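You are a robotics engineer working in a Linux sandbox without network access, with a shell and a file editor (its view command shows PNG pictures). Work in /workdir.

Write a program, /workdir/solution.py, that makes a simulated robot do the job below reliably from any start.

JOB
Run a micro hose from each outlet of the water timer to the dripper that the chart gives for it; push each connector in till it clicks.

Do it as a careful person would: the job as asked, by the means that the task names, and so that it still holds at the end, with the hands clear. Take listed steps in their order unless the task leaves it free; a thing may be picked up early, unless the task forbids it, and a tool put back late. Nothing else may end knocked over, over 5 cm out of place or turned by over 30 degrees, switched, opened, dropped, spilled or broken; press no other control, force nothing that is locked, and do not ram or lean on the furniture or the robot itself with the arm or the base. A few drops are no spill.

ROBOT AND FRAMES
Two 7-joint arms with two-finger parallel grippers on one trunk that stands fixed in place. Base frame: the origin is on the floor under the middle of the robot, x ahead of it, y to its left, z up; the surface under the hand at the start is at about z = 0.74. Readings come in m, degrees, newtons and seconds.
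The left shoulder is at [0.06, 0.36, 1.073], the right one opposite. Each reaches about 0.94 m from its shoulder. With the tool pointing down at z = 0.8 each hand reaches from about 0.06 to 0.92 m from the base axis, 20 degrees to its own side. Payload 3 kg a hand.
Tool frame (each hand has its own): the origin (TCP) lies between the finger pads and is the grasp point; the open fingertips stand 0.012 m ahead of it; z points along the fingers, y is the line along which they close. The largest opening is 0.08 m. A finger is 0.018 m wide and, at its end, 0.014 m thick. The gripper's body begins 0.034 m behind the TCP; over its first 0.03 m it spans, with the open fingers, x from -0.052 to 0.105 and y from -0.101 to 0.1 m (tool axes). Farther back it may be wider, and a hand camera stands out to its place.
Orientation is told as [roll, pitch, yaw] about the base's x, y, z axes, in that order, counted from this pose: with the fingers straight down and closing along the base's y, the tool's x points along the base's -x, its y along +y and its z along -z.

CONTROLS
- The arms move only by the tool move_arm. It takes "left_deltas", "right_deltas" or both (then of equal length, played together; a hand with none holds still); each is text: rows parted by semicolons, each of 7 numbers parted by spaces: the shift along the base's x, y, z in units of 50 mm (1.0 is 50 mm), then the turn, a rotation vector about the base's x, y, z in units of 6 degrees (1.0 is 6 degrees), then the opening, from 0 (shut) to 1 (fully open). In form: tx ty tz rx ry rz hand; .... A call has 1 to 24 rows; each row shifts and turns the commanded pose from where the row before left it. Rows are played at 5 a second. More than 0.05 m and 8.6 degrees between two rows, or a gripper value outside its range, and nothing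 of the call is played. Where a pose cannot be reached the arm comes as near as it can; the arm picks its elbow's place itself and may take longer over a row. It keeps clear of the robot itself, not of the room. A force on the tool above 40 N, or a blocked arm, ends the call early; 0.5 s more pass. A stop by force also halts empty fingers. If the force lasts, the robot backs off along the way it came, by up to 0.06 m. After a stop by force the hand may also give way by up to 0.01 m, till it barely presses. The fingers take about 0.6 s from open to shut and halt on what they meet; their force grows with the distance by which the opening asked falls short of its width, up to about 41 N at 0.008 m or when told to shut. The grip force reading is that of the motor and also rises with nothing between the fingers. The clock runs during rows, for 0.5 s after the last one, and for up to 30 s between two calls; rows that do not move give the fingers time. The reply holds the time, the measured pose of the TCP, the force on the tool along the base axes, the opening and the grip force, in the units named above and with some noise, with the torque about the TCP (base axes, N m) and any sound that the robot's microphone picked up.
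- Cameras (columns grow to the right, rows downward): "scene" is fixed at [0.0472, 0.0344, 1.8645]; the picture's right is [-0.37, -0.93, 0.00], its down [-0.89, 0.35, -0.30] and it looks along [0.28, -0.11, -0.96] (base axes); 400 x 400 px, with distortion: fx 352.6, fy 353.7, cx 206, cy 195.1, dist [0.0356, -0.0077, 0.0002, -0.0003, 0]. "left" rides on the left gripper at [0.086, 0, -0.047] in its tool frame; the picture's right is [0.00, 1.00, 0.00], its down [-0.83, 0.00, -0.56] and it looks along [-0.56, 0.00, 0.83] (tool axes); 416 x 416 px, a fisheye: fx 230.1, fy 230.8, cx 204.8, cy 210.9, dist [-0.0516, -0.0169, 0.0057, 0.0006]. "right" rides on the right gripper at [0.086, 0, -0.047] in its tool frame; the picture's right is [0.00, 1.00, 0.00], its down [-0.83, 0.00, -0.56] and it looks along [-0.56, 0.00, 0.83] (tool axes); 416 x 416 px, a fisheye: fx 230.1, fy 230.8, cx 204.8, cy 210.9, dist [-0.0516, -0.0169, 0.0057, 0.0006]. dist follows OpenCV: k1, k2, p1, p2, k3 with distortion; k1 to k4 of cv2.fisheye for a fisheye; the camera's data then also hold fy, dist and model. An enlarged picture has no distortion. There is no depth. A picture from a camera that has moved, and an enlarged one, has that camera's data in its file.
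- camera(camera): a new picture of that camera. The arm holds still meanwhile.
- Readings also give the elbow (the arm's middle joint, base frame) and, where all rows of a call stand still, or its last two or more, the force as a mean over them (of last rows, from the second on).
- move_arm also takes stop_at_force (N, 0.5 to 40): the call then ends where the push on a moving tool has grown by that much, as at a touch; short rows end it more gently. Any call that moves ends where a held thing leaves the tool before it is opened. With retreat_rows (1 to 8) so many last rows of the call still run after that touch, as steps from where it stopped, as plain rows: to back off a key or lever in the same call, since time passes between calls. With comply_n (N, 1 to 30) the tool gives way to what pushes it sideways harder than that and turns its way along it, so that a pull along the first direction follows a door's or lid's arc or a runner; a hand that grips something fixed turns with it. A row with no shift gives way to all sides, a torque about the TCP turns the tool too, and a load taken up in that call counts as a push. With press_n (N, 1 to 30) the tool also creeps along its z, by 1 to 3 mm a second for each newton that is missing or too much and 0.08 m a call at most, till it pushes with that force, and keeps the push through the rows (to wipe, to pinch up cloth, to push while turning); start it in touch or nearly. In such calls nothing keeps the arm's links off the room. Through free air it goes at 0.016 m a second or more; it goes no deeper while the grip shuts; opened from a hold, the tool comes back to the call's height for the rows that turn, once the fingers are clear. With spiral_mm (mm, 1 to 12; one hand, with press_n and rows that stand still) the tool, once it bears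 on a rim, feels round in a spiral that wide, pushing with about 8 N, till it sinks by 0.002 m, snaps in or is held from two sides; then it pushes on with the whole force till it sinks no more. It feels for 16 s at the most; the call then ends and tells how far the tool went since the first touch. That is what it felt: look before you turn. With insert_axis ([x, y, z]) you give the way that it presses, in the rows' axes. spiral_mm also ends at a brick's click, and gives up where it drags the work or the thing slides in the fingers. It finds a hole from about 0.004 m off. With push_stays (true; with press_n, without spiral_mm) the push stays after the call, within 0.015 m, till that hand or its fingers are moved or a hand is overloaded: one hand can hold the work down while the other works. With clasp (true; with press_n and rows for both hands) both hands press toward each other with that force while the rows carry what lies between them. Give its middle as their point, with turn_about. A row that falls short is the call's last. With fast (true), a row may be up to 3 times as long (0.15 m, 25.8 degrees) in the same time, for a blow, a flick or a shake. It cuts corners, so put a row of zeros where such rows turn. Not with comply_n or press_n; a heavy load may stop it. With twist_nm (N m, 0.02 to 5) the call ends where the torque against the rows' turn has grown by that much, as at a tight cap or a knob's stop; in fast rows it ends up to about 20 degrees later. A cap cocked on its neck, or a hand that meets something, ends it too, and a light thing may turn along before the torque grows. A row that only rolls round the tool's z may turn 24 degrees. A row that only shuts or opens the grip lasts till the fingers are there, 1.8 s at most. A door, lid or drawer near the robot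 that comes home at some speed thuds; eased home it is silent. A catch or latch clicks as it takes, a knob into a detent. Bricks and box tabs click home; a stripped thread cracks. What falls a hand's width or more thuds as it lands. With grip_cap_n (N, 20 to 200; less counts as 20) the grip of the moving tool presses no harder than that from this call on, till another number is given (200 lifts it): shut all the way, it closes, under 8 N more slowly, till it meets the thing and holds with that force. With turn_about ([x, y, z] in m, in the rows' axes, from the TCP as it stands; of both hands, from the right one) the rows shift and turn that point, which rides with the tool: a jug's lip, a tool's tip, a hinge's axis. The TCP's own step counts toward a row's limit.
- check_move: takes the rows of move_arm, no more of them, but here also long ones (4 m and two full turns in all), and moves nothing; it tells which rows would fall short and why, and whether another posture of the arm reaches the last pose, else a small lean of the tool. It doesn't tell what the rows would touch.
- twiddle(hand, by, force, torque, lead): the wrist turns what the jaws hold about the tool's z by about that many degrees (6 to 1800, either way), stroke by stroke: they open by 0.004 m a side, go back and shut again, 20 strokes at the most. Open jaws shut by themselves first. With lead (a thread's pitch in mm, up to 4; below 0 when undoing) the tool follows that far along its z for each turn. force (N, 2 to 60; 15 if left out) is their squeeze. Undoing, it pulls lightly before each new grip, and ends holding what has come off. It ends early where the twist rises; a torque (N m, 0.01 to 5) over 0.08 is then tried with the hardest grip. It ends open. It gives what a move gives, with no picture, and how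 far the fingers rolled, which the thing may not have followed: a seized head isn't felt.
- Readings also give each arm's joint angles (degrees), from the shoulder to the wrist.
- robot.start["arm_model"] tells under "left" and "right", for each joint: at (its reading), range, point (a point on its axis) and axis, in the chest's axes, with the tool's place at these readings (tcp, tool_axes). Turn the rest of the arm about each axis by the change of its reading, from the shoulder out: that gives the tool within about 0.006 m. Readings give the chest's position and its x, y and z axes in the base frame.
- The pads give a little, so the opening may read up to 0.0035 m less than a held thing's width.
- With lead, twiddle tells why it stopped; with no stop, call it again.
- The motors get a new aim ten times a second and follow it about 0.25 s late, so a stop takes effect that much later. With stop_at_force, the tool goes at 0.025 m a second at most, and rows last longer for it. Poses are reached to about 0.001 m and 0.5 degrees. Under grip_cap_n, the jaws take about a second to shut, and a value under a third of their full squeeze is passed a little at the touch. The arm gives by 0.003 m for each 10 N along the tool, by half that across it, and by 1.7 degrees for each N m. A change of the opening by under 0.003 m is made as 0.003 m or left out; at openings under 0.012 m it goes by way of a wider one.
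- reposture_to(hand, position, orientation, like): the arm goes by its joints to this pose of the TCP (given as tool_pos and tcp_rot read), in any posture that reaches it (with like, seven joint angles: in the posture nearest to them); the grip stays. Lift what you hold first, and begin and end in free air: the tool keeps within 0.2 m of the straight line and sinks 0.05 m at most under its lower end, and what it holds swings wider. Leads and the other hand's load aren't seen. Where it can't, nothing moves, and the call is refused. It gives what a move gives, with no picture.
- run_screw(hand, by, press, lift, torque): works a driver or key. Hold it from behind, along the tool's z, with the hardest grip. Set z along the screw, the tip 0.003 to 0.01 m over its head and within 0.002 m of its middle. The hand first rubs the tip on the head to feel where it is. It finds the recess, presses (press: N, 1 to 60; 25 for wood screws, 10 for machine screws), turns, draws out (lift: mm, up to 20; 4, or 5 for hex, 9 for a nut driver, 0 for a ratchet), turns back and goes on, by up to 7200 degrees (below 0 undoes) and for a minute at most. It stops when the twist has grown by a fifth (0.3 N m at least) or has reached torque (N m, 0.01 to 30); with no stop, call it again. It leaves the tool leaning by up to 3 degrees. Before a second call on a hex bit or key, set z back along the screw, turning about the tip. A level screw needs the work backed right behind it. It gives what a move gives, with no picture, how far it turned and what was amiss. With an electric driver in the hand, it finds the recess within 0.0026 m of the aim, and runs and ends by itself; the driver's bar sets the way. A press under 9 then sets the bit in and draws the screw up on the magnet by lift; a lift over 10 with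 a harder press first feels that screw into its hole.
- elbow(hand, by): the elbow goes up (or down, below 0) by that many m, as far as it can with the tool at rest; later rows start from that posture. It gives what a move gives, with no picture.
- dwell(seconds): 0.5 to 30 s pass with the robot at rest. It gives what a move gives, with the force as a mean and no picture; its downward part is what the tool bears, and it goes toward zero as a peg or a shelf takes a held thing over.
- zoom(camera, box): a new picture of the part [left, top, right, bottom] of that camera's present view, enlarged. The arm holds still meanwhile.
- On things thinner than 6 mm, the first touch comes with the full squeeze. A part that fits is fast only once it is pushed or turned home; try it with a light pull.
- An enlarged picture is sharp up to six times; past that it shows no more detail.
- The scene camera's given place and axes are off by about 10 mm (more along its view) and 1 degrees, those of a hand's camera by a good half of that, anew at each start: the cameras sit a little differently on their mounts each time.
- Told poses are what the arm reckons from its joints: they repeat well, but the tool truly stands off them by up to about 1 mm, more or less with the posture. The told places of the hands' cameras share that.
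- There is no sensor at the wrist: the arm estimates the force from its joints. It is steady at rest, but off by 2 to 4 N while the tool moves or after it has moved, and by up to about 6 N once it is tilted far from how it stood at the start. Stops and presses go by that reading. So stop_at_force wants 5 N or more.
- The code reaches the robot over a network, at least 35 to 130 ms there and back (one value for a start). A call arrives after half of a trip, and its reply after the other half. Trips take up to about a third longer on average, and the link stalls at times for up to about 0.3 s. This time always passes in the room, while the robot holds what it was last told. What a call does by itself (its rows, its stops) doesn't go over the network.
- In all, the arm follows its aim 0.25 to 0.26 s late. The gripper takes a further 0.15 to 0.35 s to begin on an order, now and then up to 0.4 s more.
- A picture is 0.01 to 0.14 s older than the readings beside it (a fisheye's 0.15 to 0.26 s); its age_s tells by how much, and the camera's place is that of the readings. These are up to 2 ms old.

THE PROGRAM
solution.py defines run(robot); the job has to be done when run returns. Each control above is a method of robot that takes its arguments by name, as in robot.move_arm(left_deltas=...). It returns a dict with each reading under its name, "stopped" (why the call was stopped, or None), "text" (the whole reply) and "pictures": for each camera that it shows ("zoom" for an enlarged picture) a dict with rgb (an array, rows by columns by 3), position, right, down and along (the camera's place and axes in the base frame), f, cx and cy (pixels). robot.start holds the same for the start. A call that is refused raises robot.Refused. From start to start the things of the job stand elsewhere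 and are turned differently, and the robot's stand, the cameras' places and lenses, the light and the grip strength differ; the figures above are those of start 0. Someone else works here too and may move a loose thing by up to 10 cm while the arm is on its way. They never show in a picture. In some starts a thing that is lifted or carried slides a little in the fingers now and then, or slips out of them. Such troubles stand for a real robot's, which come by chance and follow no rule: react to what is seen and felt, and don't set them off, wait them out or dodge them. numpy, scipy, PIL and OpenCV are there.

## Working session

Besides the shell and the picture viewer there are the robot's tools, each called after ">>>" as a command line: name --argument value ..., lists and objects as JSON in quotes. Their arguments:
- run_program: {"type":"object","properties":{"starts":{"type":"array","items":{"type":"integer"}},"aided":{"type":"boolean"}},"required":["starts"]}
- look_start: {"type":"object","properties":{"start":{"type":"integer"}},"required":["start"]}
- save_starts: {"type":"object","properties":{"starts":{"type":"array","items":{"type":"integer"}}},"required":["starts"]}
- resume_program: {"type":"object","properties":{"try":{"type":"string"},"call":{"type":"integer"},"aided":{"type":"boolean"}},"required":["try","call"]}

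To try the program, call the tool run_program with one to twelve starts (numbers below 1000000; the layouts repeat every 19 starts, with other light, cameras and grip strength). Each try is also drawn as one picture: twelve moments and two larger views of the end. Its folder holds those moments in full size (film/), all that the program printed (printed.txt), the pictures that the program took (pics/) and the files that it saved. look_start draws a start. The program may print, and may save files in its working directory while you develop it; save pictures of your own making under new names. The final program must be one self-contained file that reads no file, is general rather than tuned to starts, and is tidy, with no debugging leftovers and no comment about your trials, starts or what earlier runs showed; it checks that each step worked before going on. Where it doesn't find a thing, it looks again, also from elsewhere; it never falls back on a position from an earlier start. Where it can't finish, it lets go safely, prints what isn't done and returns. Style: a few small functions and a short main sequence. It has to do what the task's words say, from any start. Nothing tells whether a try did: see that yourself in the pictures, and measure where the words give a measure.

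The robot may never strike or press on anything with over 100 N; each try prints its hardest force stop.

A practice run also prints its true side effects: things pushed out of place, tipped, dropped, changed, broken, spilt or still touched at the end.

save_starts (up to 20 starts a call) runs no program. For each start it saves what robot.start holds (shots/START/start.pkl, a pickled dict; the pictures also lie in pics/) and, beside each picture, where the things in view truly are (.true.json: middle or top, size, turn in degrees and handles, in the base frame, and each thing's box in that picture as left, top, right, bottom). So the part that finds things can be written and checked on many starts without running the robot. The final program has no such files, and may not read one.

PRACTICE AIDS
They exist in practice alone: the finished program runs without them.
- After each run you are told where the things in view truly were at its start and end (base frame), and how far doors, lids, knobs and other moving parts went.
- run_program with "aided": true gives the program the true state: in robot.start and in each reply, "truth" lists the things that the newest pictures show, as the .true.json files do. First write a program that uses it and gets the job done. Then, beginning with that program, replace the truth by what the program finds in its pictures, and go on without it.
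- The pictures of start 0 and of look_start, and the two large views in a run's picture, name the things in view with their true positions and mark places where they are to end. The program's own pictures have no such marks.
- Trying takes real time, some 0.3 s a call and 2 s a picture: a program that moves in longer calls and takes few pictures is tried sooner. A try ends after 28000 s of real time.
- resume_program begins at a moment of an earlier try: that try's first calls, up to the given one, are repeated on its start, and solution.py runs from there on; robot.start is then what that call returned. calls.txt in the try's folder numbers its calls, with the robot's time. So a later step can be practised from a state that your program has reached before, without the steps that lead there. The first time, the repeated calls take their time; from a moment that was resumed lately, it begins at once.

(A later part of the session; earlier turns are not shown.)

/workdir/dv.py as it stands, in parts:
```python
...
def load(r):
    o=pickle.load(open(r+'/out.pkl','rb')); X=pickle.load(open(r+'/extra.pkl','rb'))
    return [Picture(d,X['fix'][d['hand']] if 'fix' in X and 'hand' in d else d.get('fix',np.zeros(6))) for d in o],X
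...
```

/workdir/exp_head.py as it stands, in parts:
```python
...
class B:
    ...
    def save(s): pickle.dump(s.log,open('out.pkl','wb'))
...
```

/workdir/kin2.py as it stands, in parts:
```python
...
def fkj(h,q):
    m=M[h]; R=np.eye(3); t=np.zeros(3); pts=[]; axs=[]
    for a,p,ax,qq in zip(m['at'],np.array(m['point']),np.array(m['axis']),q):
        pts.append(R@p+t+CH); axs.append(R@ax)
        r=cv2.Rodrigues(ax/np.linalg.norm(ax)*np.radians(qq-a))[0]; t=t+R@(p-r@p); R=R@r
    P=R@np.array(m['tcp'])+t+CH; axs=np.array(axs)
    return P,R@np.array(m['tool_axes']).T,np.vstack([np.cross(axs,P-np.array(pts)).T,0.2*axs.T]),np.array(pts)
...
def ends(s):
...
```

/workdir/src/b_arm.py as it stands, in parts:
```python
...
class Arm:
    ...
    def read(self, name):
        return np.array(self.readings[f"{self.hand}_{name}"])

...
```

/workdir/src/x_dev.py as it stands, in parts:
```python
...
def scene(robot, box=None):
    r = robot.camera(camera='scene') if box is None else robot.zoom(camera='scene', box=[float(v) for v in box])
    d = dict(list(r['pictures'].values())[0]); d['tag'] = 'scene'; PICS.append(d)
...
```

>>> resume_program --try "044_start94" --call 1277 --aided true

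```text
start 94: the program ran to its end; ended at 1888 s after 1 calls; force stops 0; side effects: none; picture: runs/045_start94/film.png
truly, at the start (base frame, m): micro hose middle [0.278, 0.108, 0.744]; hose connector middle [0.269, 0.294, 0.747], turned -178.0 degrees; hose connector middle [0.287, -0.078, 0.747], turned -178.0 degrees; micro hose middle [0.291, -0.358, 0.744]; hose connector middle [0.294, -0.172, 0.747], turned 178.0 degrees; hose connector middle [0.288, -0.545, 0.747], turned 178.0 degrees; micro hose middle [0.328, 0.117, 0.744]; hose connector middle [0.328, 0.303, 0.747], turned 180.0 degrees; hose connector middle [0.329, -0.07, 0.747], turned 180.0 degrees; micro hose middle [0.35, -0.388, 0.744]; hose connector middle [0.358, -0.202, 0.747], turned 177.0 degrees; hose connector middle [0.341, -0.574, 0.747], turned 177.0 degrees; micro hose middle [0.39, 0.182, 0.744]; hose connector middle [0.424, 0.365, 0.747], turned 169.0 degrees; hose connector middle [0.357, -0.002, 0.747], turned 169.0 degrees; micro hose middle [0.392, -0.334, 0.744]
truly, at the end (base frame, m): micro hose middle [0.519, -0.242, 0.888]; hose connector middle [0.468, -0.163, 0.792], turned -4.0 degrees; hose connector middle [0.54, -0.325, 0.808], turned 179.0 degrees; micro hose middle [0.521, 0.042, 0.887]; hose connector middle [0.54, 0.125, 0.808], turned 0.0 degrees; hose connector middle [0.469, -0.037, 0.792], turned -177.0 degrees; micro hose middle [0.506, -0.201, 0.884]; hose connector middle [0.468, -0.205, 0.792], turned -152.0 degrees; hose connector middle [0.54, -0.145, 0.808], turned -86.0 degrees; micro hose middle [0.512, -0.158, 0.889]; hose connector middle [0.468, -0.079, 0.792], turned -30.0 degrees; hose connector middle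 [0.54, -0.235, 0.808], turned -180.0 degrees; micro hose middle [0.514, -0.04, 0.889]; hose connector middle [0.468, -0.121, 0.792], turned 129.0 degrees; hose connector middle [0.54, 0.035, 0.808], turned 115.0 degrees; micro hose middle [0.532, -0.024, 0.888]
16 things; 10 connectors
```

```bash
cd /workdir && cp final_044.py solution.py; d=$(ls -d runs/045*); ls $d; head -c 700 $d/truth.json
```

```text
calls.txt
film
film.png
pics
printed.txt
solution.py
truth.json
[{"name": "micro hose", "centre": [0.519, -0.242, 0.888], "corners": [[0.54, -0.325, 0.831], [0.562, -0.298, 0.909], [0.468, -0.164, 0.808], [0.468, -0.164, 0.808]], "top_z": 0.94}, {"name": "hose connector", "centre": [0.468, -0.163, 0.792], "size": [0.014, 0.014, 0.037], "yaw": -4.0, "tilt": 1, "foot_top_z": [0.773, 0.81]}, {"name": "hose connector", "centre": [0.54, -0.325, 0.808], "size": [0.014, 0.014, 0.037], "yaw": 179.0, "tilt": 0, "foot_top_z": [0.789, 0.826]}, {"name": "micro hose", "centre": [0.521, 0.042, 0.887], "corners": [[0.47, -0.037, 0.808], [0.562, 0.107, 0.896], [0.54, 0.125, 0.831], [0.47, -0.037, 0.808]], "top_z": 0.934}, {"name": "hose connector", "centre": [0.54, 0.12
```

```bash
cd /workdir && cmp solution.py final_044.py && echo "final restored"; python - <<'E'
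import json
for t in json.load(open('runs/045_start94/truth.json')):
    if t['name']=='micro hose': print(t['centre'], t['corners'], t['top_z'])
    else: print('   ', t['centre'], 'tilt', t['tilt'], t['foot_top_z'])
E
cat runs/045_start94/printed.txt; ls runs/045_start94/pics runs/045_start94/film
```

```text
final restored
[0.519, -0.242, 0.888] [[0.54, -0.325, 0.831], [0.562, -0.298, 0.909], [0.468, -0.164, 0.808], [0.468, -0.164, 0.808]] 0.94
    [0.468, -0.163, 0.792] tilt 1 [0.773, 0.81]
    [0.54, -0.325, 0.808] tilt 0 [0.789, 0.826]
[0.521, 0.042, 0.887] [[0.47, -0.037, 0.808], [0.562, 0.107, 0.896], [0.54, 0.125, 0.831], [0.47, -0.037, 0.808]] 0.934
    [0.54, 0.125, 0.808] tilt 0 [0.789, 0.826]
    [0.469, -0.037, 0.792] tilt 3 [0.773, 0.811]
[0.506, -0.201, 0.884] [[0.486, -0.235, 0.925], [0.563, -0.169, 0.892], [0.54, -0.145, 0.824], [0.447, -0.224, 0.881]] 0.926
    [0.468, -0.205, 0.792] tilt 2 [0.773, 0.811]
    [0.54, -0.145, 0.808] tilt 0 [0.789, 0.826]
[0.512, -0.158, 0.889] [[0.539, -0.236, 0.832], [0.556, -0.217, 0.906], [0.468, -0.079, 0.808], [0.468, -0.079, 0.815]] 0.94
    [0.468, -0.079, 0.792] tilt 0 [0.773, 0.81]
    [0.54, -0.235, 0.808] tilt 1 [0.789, 0.826]
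[0.514, -0.04, 0.889] [[0.468, -0.122, 0.808], [0.551, 0.022, 0.901], [0.54, 0.035, 0.824], [0.468, -0.122, 0.808]] 0.941
    [0.468, -0.121, 0.792] tilt 1 [0.773, 0.81]
    [0.54, 0.035, 0.808] tilt 0 [0.789, 0.826]
[0.532, -0.024, 0.888] [[0.581, -0.067, 0.905], [0.583, -0.061, 0.926], [0.477, 0.01, 0.857], [0.468, 0.005, 0.815]] 0.939
16 things; 10 connectors
runs/045_start94/film:
00_0s.png
01_50s.png
02_120s.png
03_177s.png
04_287s.png
05_466s.png
06_720s.png
07_938s.png
08_1157s.png
09_1356s.png
10_1669s.png
11_1888s.png

runs/045_start94/pics:
1343_scene.json
1343_scene.png
```

```bash
cd /workdir && cat > inspect_end.py <<'E'
import numpy as np
def run(robot):
    lines = [l[:200] for l in robot.start["text"].split("\n") if any(k in l for k in ("hardest", "leant", "stops so far"))]
    print("contact lines:", lines)
    reply = robot.camera(camera="scene"); p = reply["pictures"]["scene"]
    things = list(reply["truth"])
    hose = [t for t in things if t["name"] == "micro hose"][-1]
    x, y = np.mean([t["centre"][:2] for t in things if t.get("foot_top_z", [1])[0] < 0.78], 0)
    for dx, z in ((0, 0.792), (0.072, 0.808)):
        c = (np.array([x + dx, hose["centre"][1], z]) - p["position"]) @ np.stack([p["right"], p["down"], p["along"]], 1)
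        u, v = p["cx"] + p["f"] * c[0] / c[2], p["cy"] + p["f"] * c[1] / c[2]
        things += robot.zoom(camera="scene", box=[float(k) for k in (u - 34, v - 34, u + 34, v + 34)]).get("truth") or []
    found = sorted({(*t["centre"], t["tilt"]) for t in things if "connector" in t["name"]})
    print(len(found), "connectors:", found)
E
cp inspect_end.py solution.py
```

```text
(no output)
```

>>> resume_program --try "044_start94" --call 1277 --aided true

```text
start 94: the program ran to its end; ended at 1888 s after 3 calls; force stops 0; side effects: none; picture: runs/046_start94/film.png
truly, at the start (base frame, m): micro hose middle [0.278, 0.108, 0.744]; hose connector middle [0.269, 0.294, 0.747], turned -178.0 degrees; hose connector middle [0.287, -0.078, 0.747], turned -178.0 degrees; micro hose middle [0.291, -0.358, 0.744]; hose connector middle [0.294, -0.172, 0.747], turned 178.0 degrees; hose connector middle [0.288, -0.545, 0.747], turned 178.0 degrees; micro hose middle [0.328, 0.117, 0.744]; hose connector middle [0.328, 0.303, 0.747], turned 180.0 degrees; hose connector middle [0.329, -0.07, 0.747], turned 180.0 degrees; micro hose middle [0.35, -0.388, 0.744]; hose connector middle [0.358, -0.202, 0.747], turned 177.0 degrees; hose connector middle [0.341, -0.574, 0.747], turned 177.0 degrees; micro hose middle [0.39, 0.182, 0.744]; hose connector middle [0.424, 0.365, 0.747], turned 169.0 degrees; hose connector middle [0.357, -0.002, 0.747], turned 169.0 degrees; micro hose middle [0.392, -0.334, 0.744]
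truly, at the end (base frame, m): micro hose middle [0.519, -0.242, 0.888]; hose connector middle [0.468, -0.163, 0.792], turned -4.0 degrees; hose connector middle [0.54, -0.325, 0.808], turned 179.0 degrees; micro hose middle [0.521, 0.042, 0.887]; hose connector middle [0.54, 0.125, 0.808], turned 0.0 degrees; hose connector middle [0.469, -0.037, 0.792], turned -177.0 degrees; micro hose middle [0.506, -0.201, 0.884]; hose connector middle [0.468, -0.205, 0.792], turned -152.0 degrees; hose connector middle [0.54, -0.145, 0.808], turned -86.0 degrees; micro hose middle [0.512, -0.158, 0.889]; hose connector middle [0.468, -0.079, 0.792], turned -30.0 degrees; hose connector middle [0.54, -0.235, 0.808], turned -180.0 degrees; micro hose middle [0.514, -0.04, 0.889]; hose connector middle [0.468, -0.121, 0.792], turned 129.0 degrees; hose connector middle [0.54, 0.035, 0.808], turned 115.0 degrees; micro hose middle [0.532, -0.024, 0.888]
contact lines: []
10 connectors: [(0.468, -0.205, 0.792, 2), (0.468, -0.163, 0.792, 1), (0.468, -0.121, 0.792, 1), (0.468, -0.079, 0.792, 0), (0.469, -0.037, 0.792, 3), (0.54, -0.325, 0.808, 0), (0.54, -0.235, 0.808, 1), (0.54, -0.145, 0.808, 0), (0.54, 0.035, 0.808, 0), (0.54, 0.125, 0.808, 0)]
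```

```bash
cd /workdir && cp final_044.py solution.py; ls -d runs/04[5-9]*; ls runs/046*/pics
```

```text
runs/045_start94
runs/046_start94
1344_scene.json
1344_scene.png
1345_zoom.json
1345_zoom.png
1346_zoom.json
1346_zoom.png
```

View /workdir/runs/046_start94/pics/1346_zoom.png

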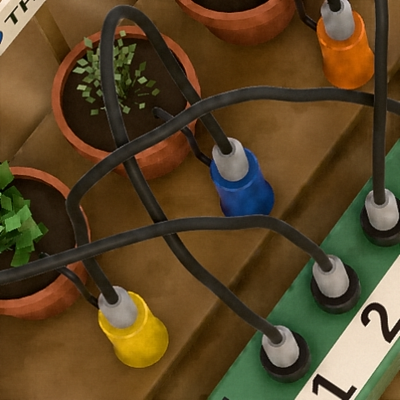

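```bash
cd /workdir && cat > inspect_end.py <<'E'
import numpy as np
def run(robot):
    lines = [l[:200] for l in robot.start["text"].split("\n") if any(k in l for k in ("hardest", "leant", "stops so far"))]
    print("contact lines:", lines)
    reply = robot.camera(camera="scene"); p = reply["pictures"]["scene"]
    low = np.array([t["centre"] for t in reply["truth"] if t.get("foot_top_z", [1])[0] < 0.78])
    hose = [t for t in reply["truth"] if t["name"] == "micro hose"][-1]
    print("sixth hose:", hose)
    c = (np.array([low[:, 0].mean() + 0.04, hose["centre"][1], 0.82]) - p["position"]) @ np.stack([p["right"], p["down"], p["along"]], 1)
    u, v = p["cx"] + p["f"] * c[0] / c[2], p["cy"] + p["f"] * c[1] / c[2]
    robot.zoom(camera="scene", box=[float(k) for k in (u - 42, v - 42, u + 42, v + 42)])
E
cp inspect_end.py solution.py
```

```text
(no output)
```

>>> resume_program --try "044_start116" --call 1068 --aided true

```text
start 116: the program ran to its end; ended at 1598 s after 2 calls; force stops 0; side effects: none; picture: runs/047_start116/film.png
truly, at the start (base frame, m): micro hose middle [0.248, 0.149, 0.744]; hose connector middle [0.247, 0.336, 0.747], turned 180.0 degrees; hose connector middle [0.248, -0.037, 0.747], turned 180.0 degrees; micro hose middle [0.243, -0.416, 0.746]; hose connector middle [0.296, -0.242, 0.748], turned -122.0 degrees; hose connector middle [0.237, -0.601, 0.747], turned -171.0 degrees; micro hose middle [0.288, 0.09, 0.744]; hose connector middle [0.275, 0.276, 0.747], turned -177.0 degrees; hose connector middle [0.3, -0.096, 0.747], turned -177.0 degrees; micro hose middle [0.248, -0.291, 0.744]; hose connector middle [0.214, -0.107, 0.747], turned -179.0 degrees; hose connector middle [0.278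, -0.477, 0.747], turned 177.0 degrees; micro hose middle [0.377, 0.126, 0.744]; hose connector middle [0.415, 0.308, 0.747], turned 168.0 degrees; hose connector middle [0.34, -0.057, 0.747], turned 168.0 degrees; micro hose middle [0.357, -0.355, 0.744]
truly, at the end (base frame, m): micro hose middle [0.474, -0.286, 0.887]; hose connector middle [0.418, -0.213, 0.792], turned 5.0 degrees; hose connector middle [0.49, -0.375, 0.808], turned 179.0 degrees; micro hose middle [0.467, -0.096, 0.889]; hose connector middle [0.49, -0.015, 0.808], turned 0.0 degrees; hose connector middle [0.417, -0.171, 0.792], turned -119.0 degrees; micro hose middle [0.461, -0.073, 0.891]; hose connector middle [0.49, -0.105, 0.808], turned 0.0 degrees; hose connector middle [0.418, -0.045, 0.792], turned -117.0 degrees; micro hose middle [0.453, -0.007, 0.889]; hose connector middle [0.49, 0.075, 0.808], turned 0.0 degrees; hose connector middle [0.417, -0.087, 0.792], turned -177.0 degrees; micro hose middle [0.478, -0.227, 0.887]; hose connector middle [0.418, -0.255, 0.792], turned -50.0 degrees; hose connector middle [0.49, -0.195, 0.808], turned -180.0 degrees; micro hose middle [0.457, -0.207, 0.89]
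contact lines: []
sixth hose: {'name': 'micro hose', 'centre': [0.457, -0.207, 0.89], 'corners': [[0.49, -0.285, 0.824], [0.499, -0.282, 0.873], [0.42, -0.129, 0.816], [0.42, -0.129, 0.808]], 'top_z': 0.936}
```

>>> resume_program --try "044_start111" --call 973 --aided true

```text
start 111: the program ran to its end; ended at 1402 s after 2 calls; force stops 0; side effects: none; picture: runs/048_start111/film.png
truly, at the start (base frame, m): micro hose middle [0.275, 0.078, 0.744]; hose connector middle [0.258, 0.264, 0.747], turned -175.0 degrees; hose connector middle [0.291, -0.107, 0.747], turned -175.0 degrees; micro hose middle [0.265, -0.44, 0.744]; hose connector middle [0.259, -0.254, 0.747], turned -179.0 degrees; hose connector middle [0.27, -0.627, 0.747], turned -179.0 degrees; micro hose middle [0.368, 0.095, 0.744]; hose connector middle [0.401, 0.278, 0.747], turned 172.0 degrees; hose connector middle [0.336, -0.089, 0.747], turned 171.0 degrees; micro hose middle [0.311, -0.441, 0.746]; hose connector middle [0.338, -0.257, 0.747], turned -90.0 degrees; hose connector middle [0.31, -0.625, 0.747], turned -171.0 degrees; micro hose middle [0.378, 0.021, 0.745]; hose connector middle [0.361, 0.206, 0.748], turned -135.0 degrees; hose connector middle [0.388, -0.165, 0.747], turned 180.0 degrees; micro hose middle [0.324, -0.382, 0.744]
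truly, at the end (base frame, m): micro hose middle [0.522, -0.341, 0.887]; hose connector middle [0.468, -0.263, 0.792], turned -5.0 degrees; hose connector middle [0.54, -0.425, 0.808], turned -180.0 degrees; micro hose middle [0.511, -0.308, 0.883]; hose connector middle [0.468, -0.305, 0.792], turned -65.0 degrees; hose connector middle [0.54, -0.245, 0.808], turned -179.0 degrees; micro hose middle [0.52, -0.142, 0.888]; hose connector middle [0.54, -0.065, 0.808], turned 0.0 degrees; hose connector middle [0.468, -0.221, 0.792], turned -121.0 degrees; micro hose middle [0.515, -0.26, 0.888]; hose connector middle [0.468, -0.179, 0.792], turned -30.0 degrees; hose connector middle [0.54, -0.335, 0.808], turned 180.0 degrees; micro hose middle [0.511, -0.095, 0.885]; hose connector middle [0.54, -0.155, 0.808], turned 1.0 degrees; hose connector middle [0.468, -0.095, 0.792], turned -159.0 degrees; micro hose middle [0.52, -0.057, 0.888]
contact lines: []
sixth hose: {'name': 'micro hose', 'centre': [0.52, -0.057, 0.888], 'corners': [[0.469, -0.137, 0.808], [0.561, 0.003, 0.902], [0.54, 0.025, 0.831], [0.469, -0.137, 0.808]], 'top_z': 0.937}
```

>>> resume_program --try "044_start93" --call 1005 --aided true

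```text
start 93: the program ran to its end; ended at 1473 s after 2 calls; force stops 6, the hardest at 42 N; side effects: none; picture: runs/049_start93/film.png
truly, at the start (base frame, m): micro hose middle [0.278, 0.052, 0.744]; hose connector middle [0.296, 0.238, 0.747], turned 174.0 degrees; hose connector middle [0.259, -0.134, 0.747], turned 174.0 degrees; micro hose middle [0.335, -0.457, 0.744]; hose connector middle [0.284, -0.278, 0.747], turned -165.0 degrees; hose connector middle [0.386, -0.637, 0.747], turned -165.0 degrees; micro hose middle [0.326, 0.057, 0.744]; hose connector middle [0.344, 0.243, 0.747], turned 174.0 degrees; hose connector middle [0.307, -0.129, 0.747], turned 174.0 degrees; micro hose middle [0.402, -0.359, 0.746]; hose connector middle [0.331, -0.188, 0.748], turned -67.0 degrees; hose connector middle [0.454, -0.538, 0.747], turned -158.0 degrees; micro hose middle [0.447, 0.137, 0.744]; hose connector middle [0.505, 0.314, 0.747], turned 161.0 degrees; hose connector middle [0.389, -0.041, 0.747], turned 161.0 degrees; micro hose middle [0.378, -0.314, 0.744]
truly, at the end (base frame, m): micro hose middle [0.571, 0.2, 0.805]; hose connector middle [0.54, 0.075, 0.808], turned 1.0 degrees; hose connector middle [0.51, 0.346, 0.748], turned 128.0 degrees; micro hose middle [0.506, -0.207, 0.889]; hose connector middle [0.468, -0.129, 0.792], turned -4.0 degrees; hose connector middle [0.54, -0.285, 0.808], turned 180.0 degrees; micro hose middle [0.505, -0.291, 0.89]; hose connector middle [0.467, -0.213, 0.793], turned 18.0 degrees; hose connector middle [0.54, -0.375, 0.808], turned -180.0 degrees; micro hose middle [0.544, 0.115, 0.83]; hose connector middle [0.54, -0.014, 0.808], turned 1.0 degrees; hose connector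 middle [0.467, 0.24, 0.75], turned 158.0 degrees; micro hose middle [0.448, 0.141, 0.744]; hose connector middle [0.497, 0.321, 0.747], turned 168.0 degrees; hose connector middle [0.391, -0.036, 0.748], turned -19.0 degrees; micro hose middle [0.495, -0.249, 0.885]
contact lines: ['stops so far: 6, the hardest at 42 N']
sixth hose: {'name': 'micro hose', 'centre': [0.495, -0.249, 0.885], 'corners': [[0.443, -0.296, 0.9], [0.55, -0.205, 0.878], [0.541, -0.195, 0.839], [0.443, -0.296, 0.9]], 'top_z': 0.93}
```

>>> resume_program --try "044_start109" --call 1018 --aided true

```text
start 109: the program ran to its end; ended at 1518 s after 2 calls; force stops 0; side effects: none; picture: runs/050_start109/film.png
truly, at the start (base frame, m): micro hose middle [0.282, 0.055, 0.744]; hose connector middle [0.283, 0.242, 0.747], turned 179.0 degrees; hose connector middle [0.281, -0.131, 0.747], turned 179.0 degrees; micro hose middle [0.274, -0.392, 0.744]; hose connector middle [0.256, -0.207, 0.747], turned -175.0 degrees; hose connector middle [0.292, -0.578, 0.747], turned -175.0 degrees; micro hose middle [0.326, 0.045, 0.744]; hose connector middle [0.328, 0.232, 0.747], turned 179.0 degrees; hose connector middle [0.323, -0.141, 0.747], turned 179.0 degrees; micro hose middle [0.323, -0.389, 0.744]; hose connector middle [0.315, -0.202, 0.747], turned -178.0 degrees; hose connector middle [0.332, -0.575, 0.747], turned -178.0 degrees; micro hose middle [0.401, 0.101, 0.744]; hose connector middle [0.442, 0.283, 0.747], turned 167.0 degrees; hose connector middle [0.36, -0.081, 0.747], turned 167.0 degrees; micro hose middle [0.423, -0.351, 0.744]
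truly, at the end (base frame, m): micro hose middle [0.506, -0.009, 0.89]; hose connector middle [0.54, 0.075, 0.808], turned 2.0 degrees; hose connector middle [0.467, -0.087, 0.792], turned -177.0 degrees; micro hose middle [0.502, -0.26, 0.883]; hose connector middle [0.468, -0.255, 0.792], turned -30.0 degrees; hose connector middle [0.54, -0.195, 0.808], turned -180.0 degrees; micro hose middle [0.519, -0.095, 0.888]; hose connector middle [0.54, -0.015, 0.808], turned 0.0 degrees; hose connector middle [0.468, -0.171, 0.792], turned -146.0 degrees; micro hose middle [0.523, -0.288, 0.887]; hose connector middle [0.467, -0.213, 0.793], turned 1.0 degrees; hose connector middle [0.54, -0.375, 0.808], turned -180.0 degrees; micro hose middle [0.502, -0.052, 0.887]; hose connector middle [0.54, -0.105, 0.808], turned 1.0 degrees; hose connector middle [0.468, -0.045, 0.792], turned -150.0 degrees; micro hose middle [0.504, -0.209, 0.889]
contact lines: []
sixth hose: {'name': 'micro hose', 'centre': [0.504, -0.209, 0.889], 'corners': [[0.54, -0.285, 0.824], [0.549, -0.282, 0.873], [0.467, -0.129, 0.815], [0.467, -0.129, 0.815]], 'top_z': 0.936}
```

```bash
cd /workdir && cp final_044.py solution.py; python - <<'E'
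import glob
from PIL import Image, ImageDraw
fs=[sorted(glob.glob(d+'/pics/*zoom.png'))[-1] for d in sorted(glob.glob('runs/04[7-9]*')+glob.glob('runs/05*'))]
W=Image.new('RGB',(800,800))
for i,f in enumerate(fs[:4]):
    im=Image.open(f).convert('RGB').resize((400,400)); ImageDraw.Draw(im).text((4,4),f.split('/')[1],fill='white'); W.paste(im,(400*(i%2),400*(i//2)))
W.save('v/ends.png'); print(fs)
E
```

```text
['runs/047_start116/pics/1134_zoom.png', 'runs/048_start111/pics/1036_zoom.png', 'runs/049_start93/pics/1068_zoom.png', 'runs/050_start109/pics/1083_zoom.png']
```

View /workdir/v/ends.png

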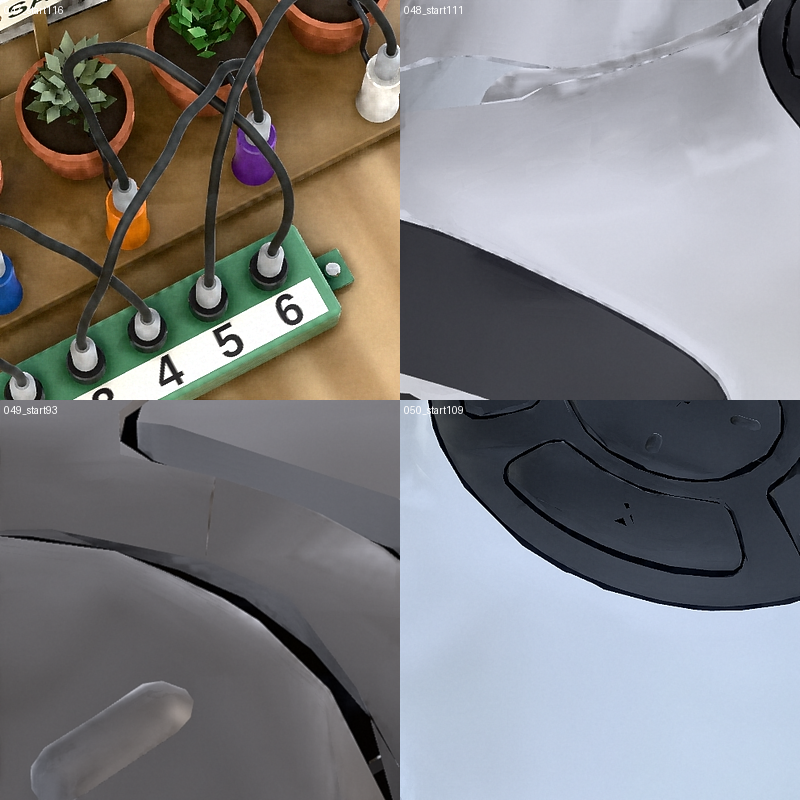

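```bash
cd /workdir && python - <<'E'
from PIL import Image
im=Image.open('runs/044_start93/film.png').convert('RGB')
W=Image.new('RGB',(1400,700))
W.paste(im.crop((1020,400,1220,600)).crop((40,20,170,150)).resize((700,700),Image.LANCZOS),(0,0))
W.paste(im.crop((120,600,520,1000)).resize((700,700),Image.LANCZOS),(700,0))
W.save('v/end93.png')
E
cmp solution.py final_044.py && cmp solution.py runs/044_start93/solution.py && echo "solution.py is the tried file"
```

```text
solution.py is the tried file
```

View /workdir/v/end93.png

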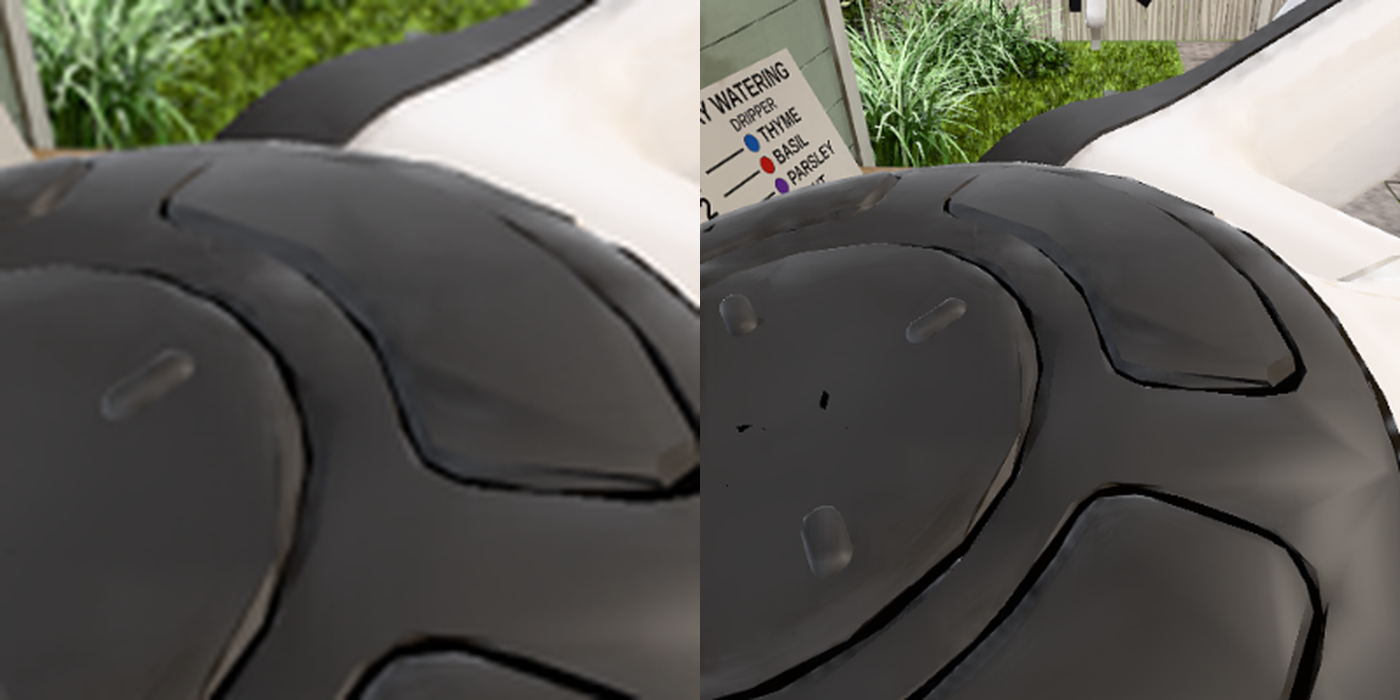

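```bash
cd /workdir && python - <<'E'
import glob,json,pickle,numpy as np
for f in sorted(glob.glob('runs/04[6-9]*/pics/*scene.json')+glob.glob('runs/050*/pics/*scene.json')):
    print(f.split('/')[1], np.round(json.load(open(f))['position'],2))
exec(open('kin2.py').read().split('def ends')[0])
cam=np.array(json.load(open(glob.glob('runs/049*/pics/*scene.json')[0]))['position'])
P,R,J,pts=fkj('right',[-18,-31,-27,142,-15,68,-36]); print('parked right arm, joints to camera (m):',np.linalg.norm(pts-cam,axis=1).round(2))
for f in sorted(glob.glob('shots/*/start.pkl'),key=lambda f:int(f.split('/')[1])):
    print(f.split('/')[1],np.round(pickle.load(open(f,'rb'))['pictures']['scene']['position'],2).tolist(),end='; ')
E
echo; for r in runs/028_start55 runs/034_start74; do echo "$r: stops/lean lines $(grep -c -E 'leant|hardest|passed its limit' $r/log.txt)"; done
```

```text
046_start94 [0.21 0.17 1.83]
047_start116 [ 0.13 -0.03  1.86]
048_start111 [ 0.18 -0.86  1.55]
049_start93 [0.3  0.69 1.4 ]
050_start109 [ 0.24 -0.83  1.54]
parked right arm, joints to camera (m): [1.13 1.13 1.08 1.11 1.3  1.3  1.36]
0 [0.05, 0.03, 1.86]; 1 [0.3, -0.2, 1.88]; 2 [0.14, -0.99, 1.31]; 3 [0.24, -0.11, 1.85]; 4 [0.47, -0.9, 1.42]; 5 [0.13, 1.17, 1.33]; 6 [0.21, 0.16, 1.8]; 7 [0.28, -0.23, 1.84]; 8 [0.16, 0.12, 1.82]; 9 [0.15, -0.85, 1.92]; 10 [0.15, -1.01, 1.8]; 11 [0.24, -0.78, 1.46]; 12 [0.12, 0.01, 1.81]; 13 [0.15, -0.72, 1.56]; 14 [0.19, -1.25, 1.55]; 15 [0.21, 0.13, 1.86]; 16 [0.04, 0.26, 1.7]; 17 [0.14, 0.0, 1.86]; 18 [0.32, -0.94, 1.4]; 
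runs/028_start55: stops/lean lines 0
runs/034_start74: stops/lean lines 0
```

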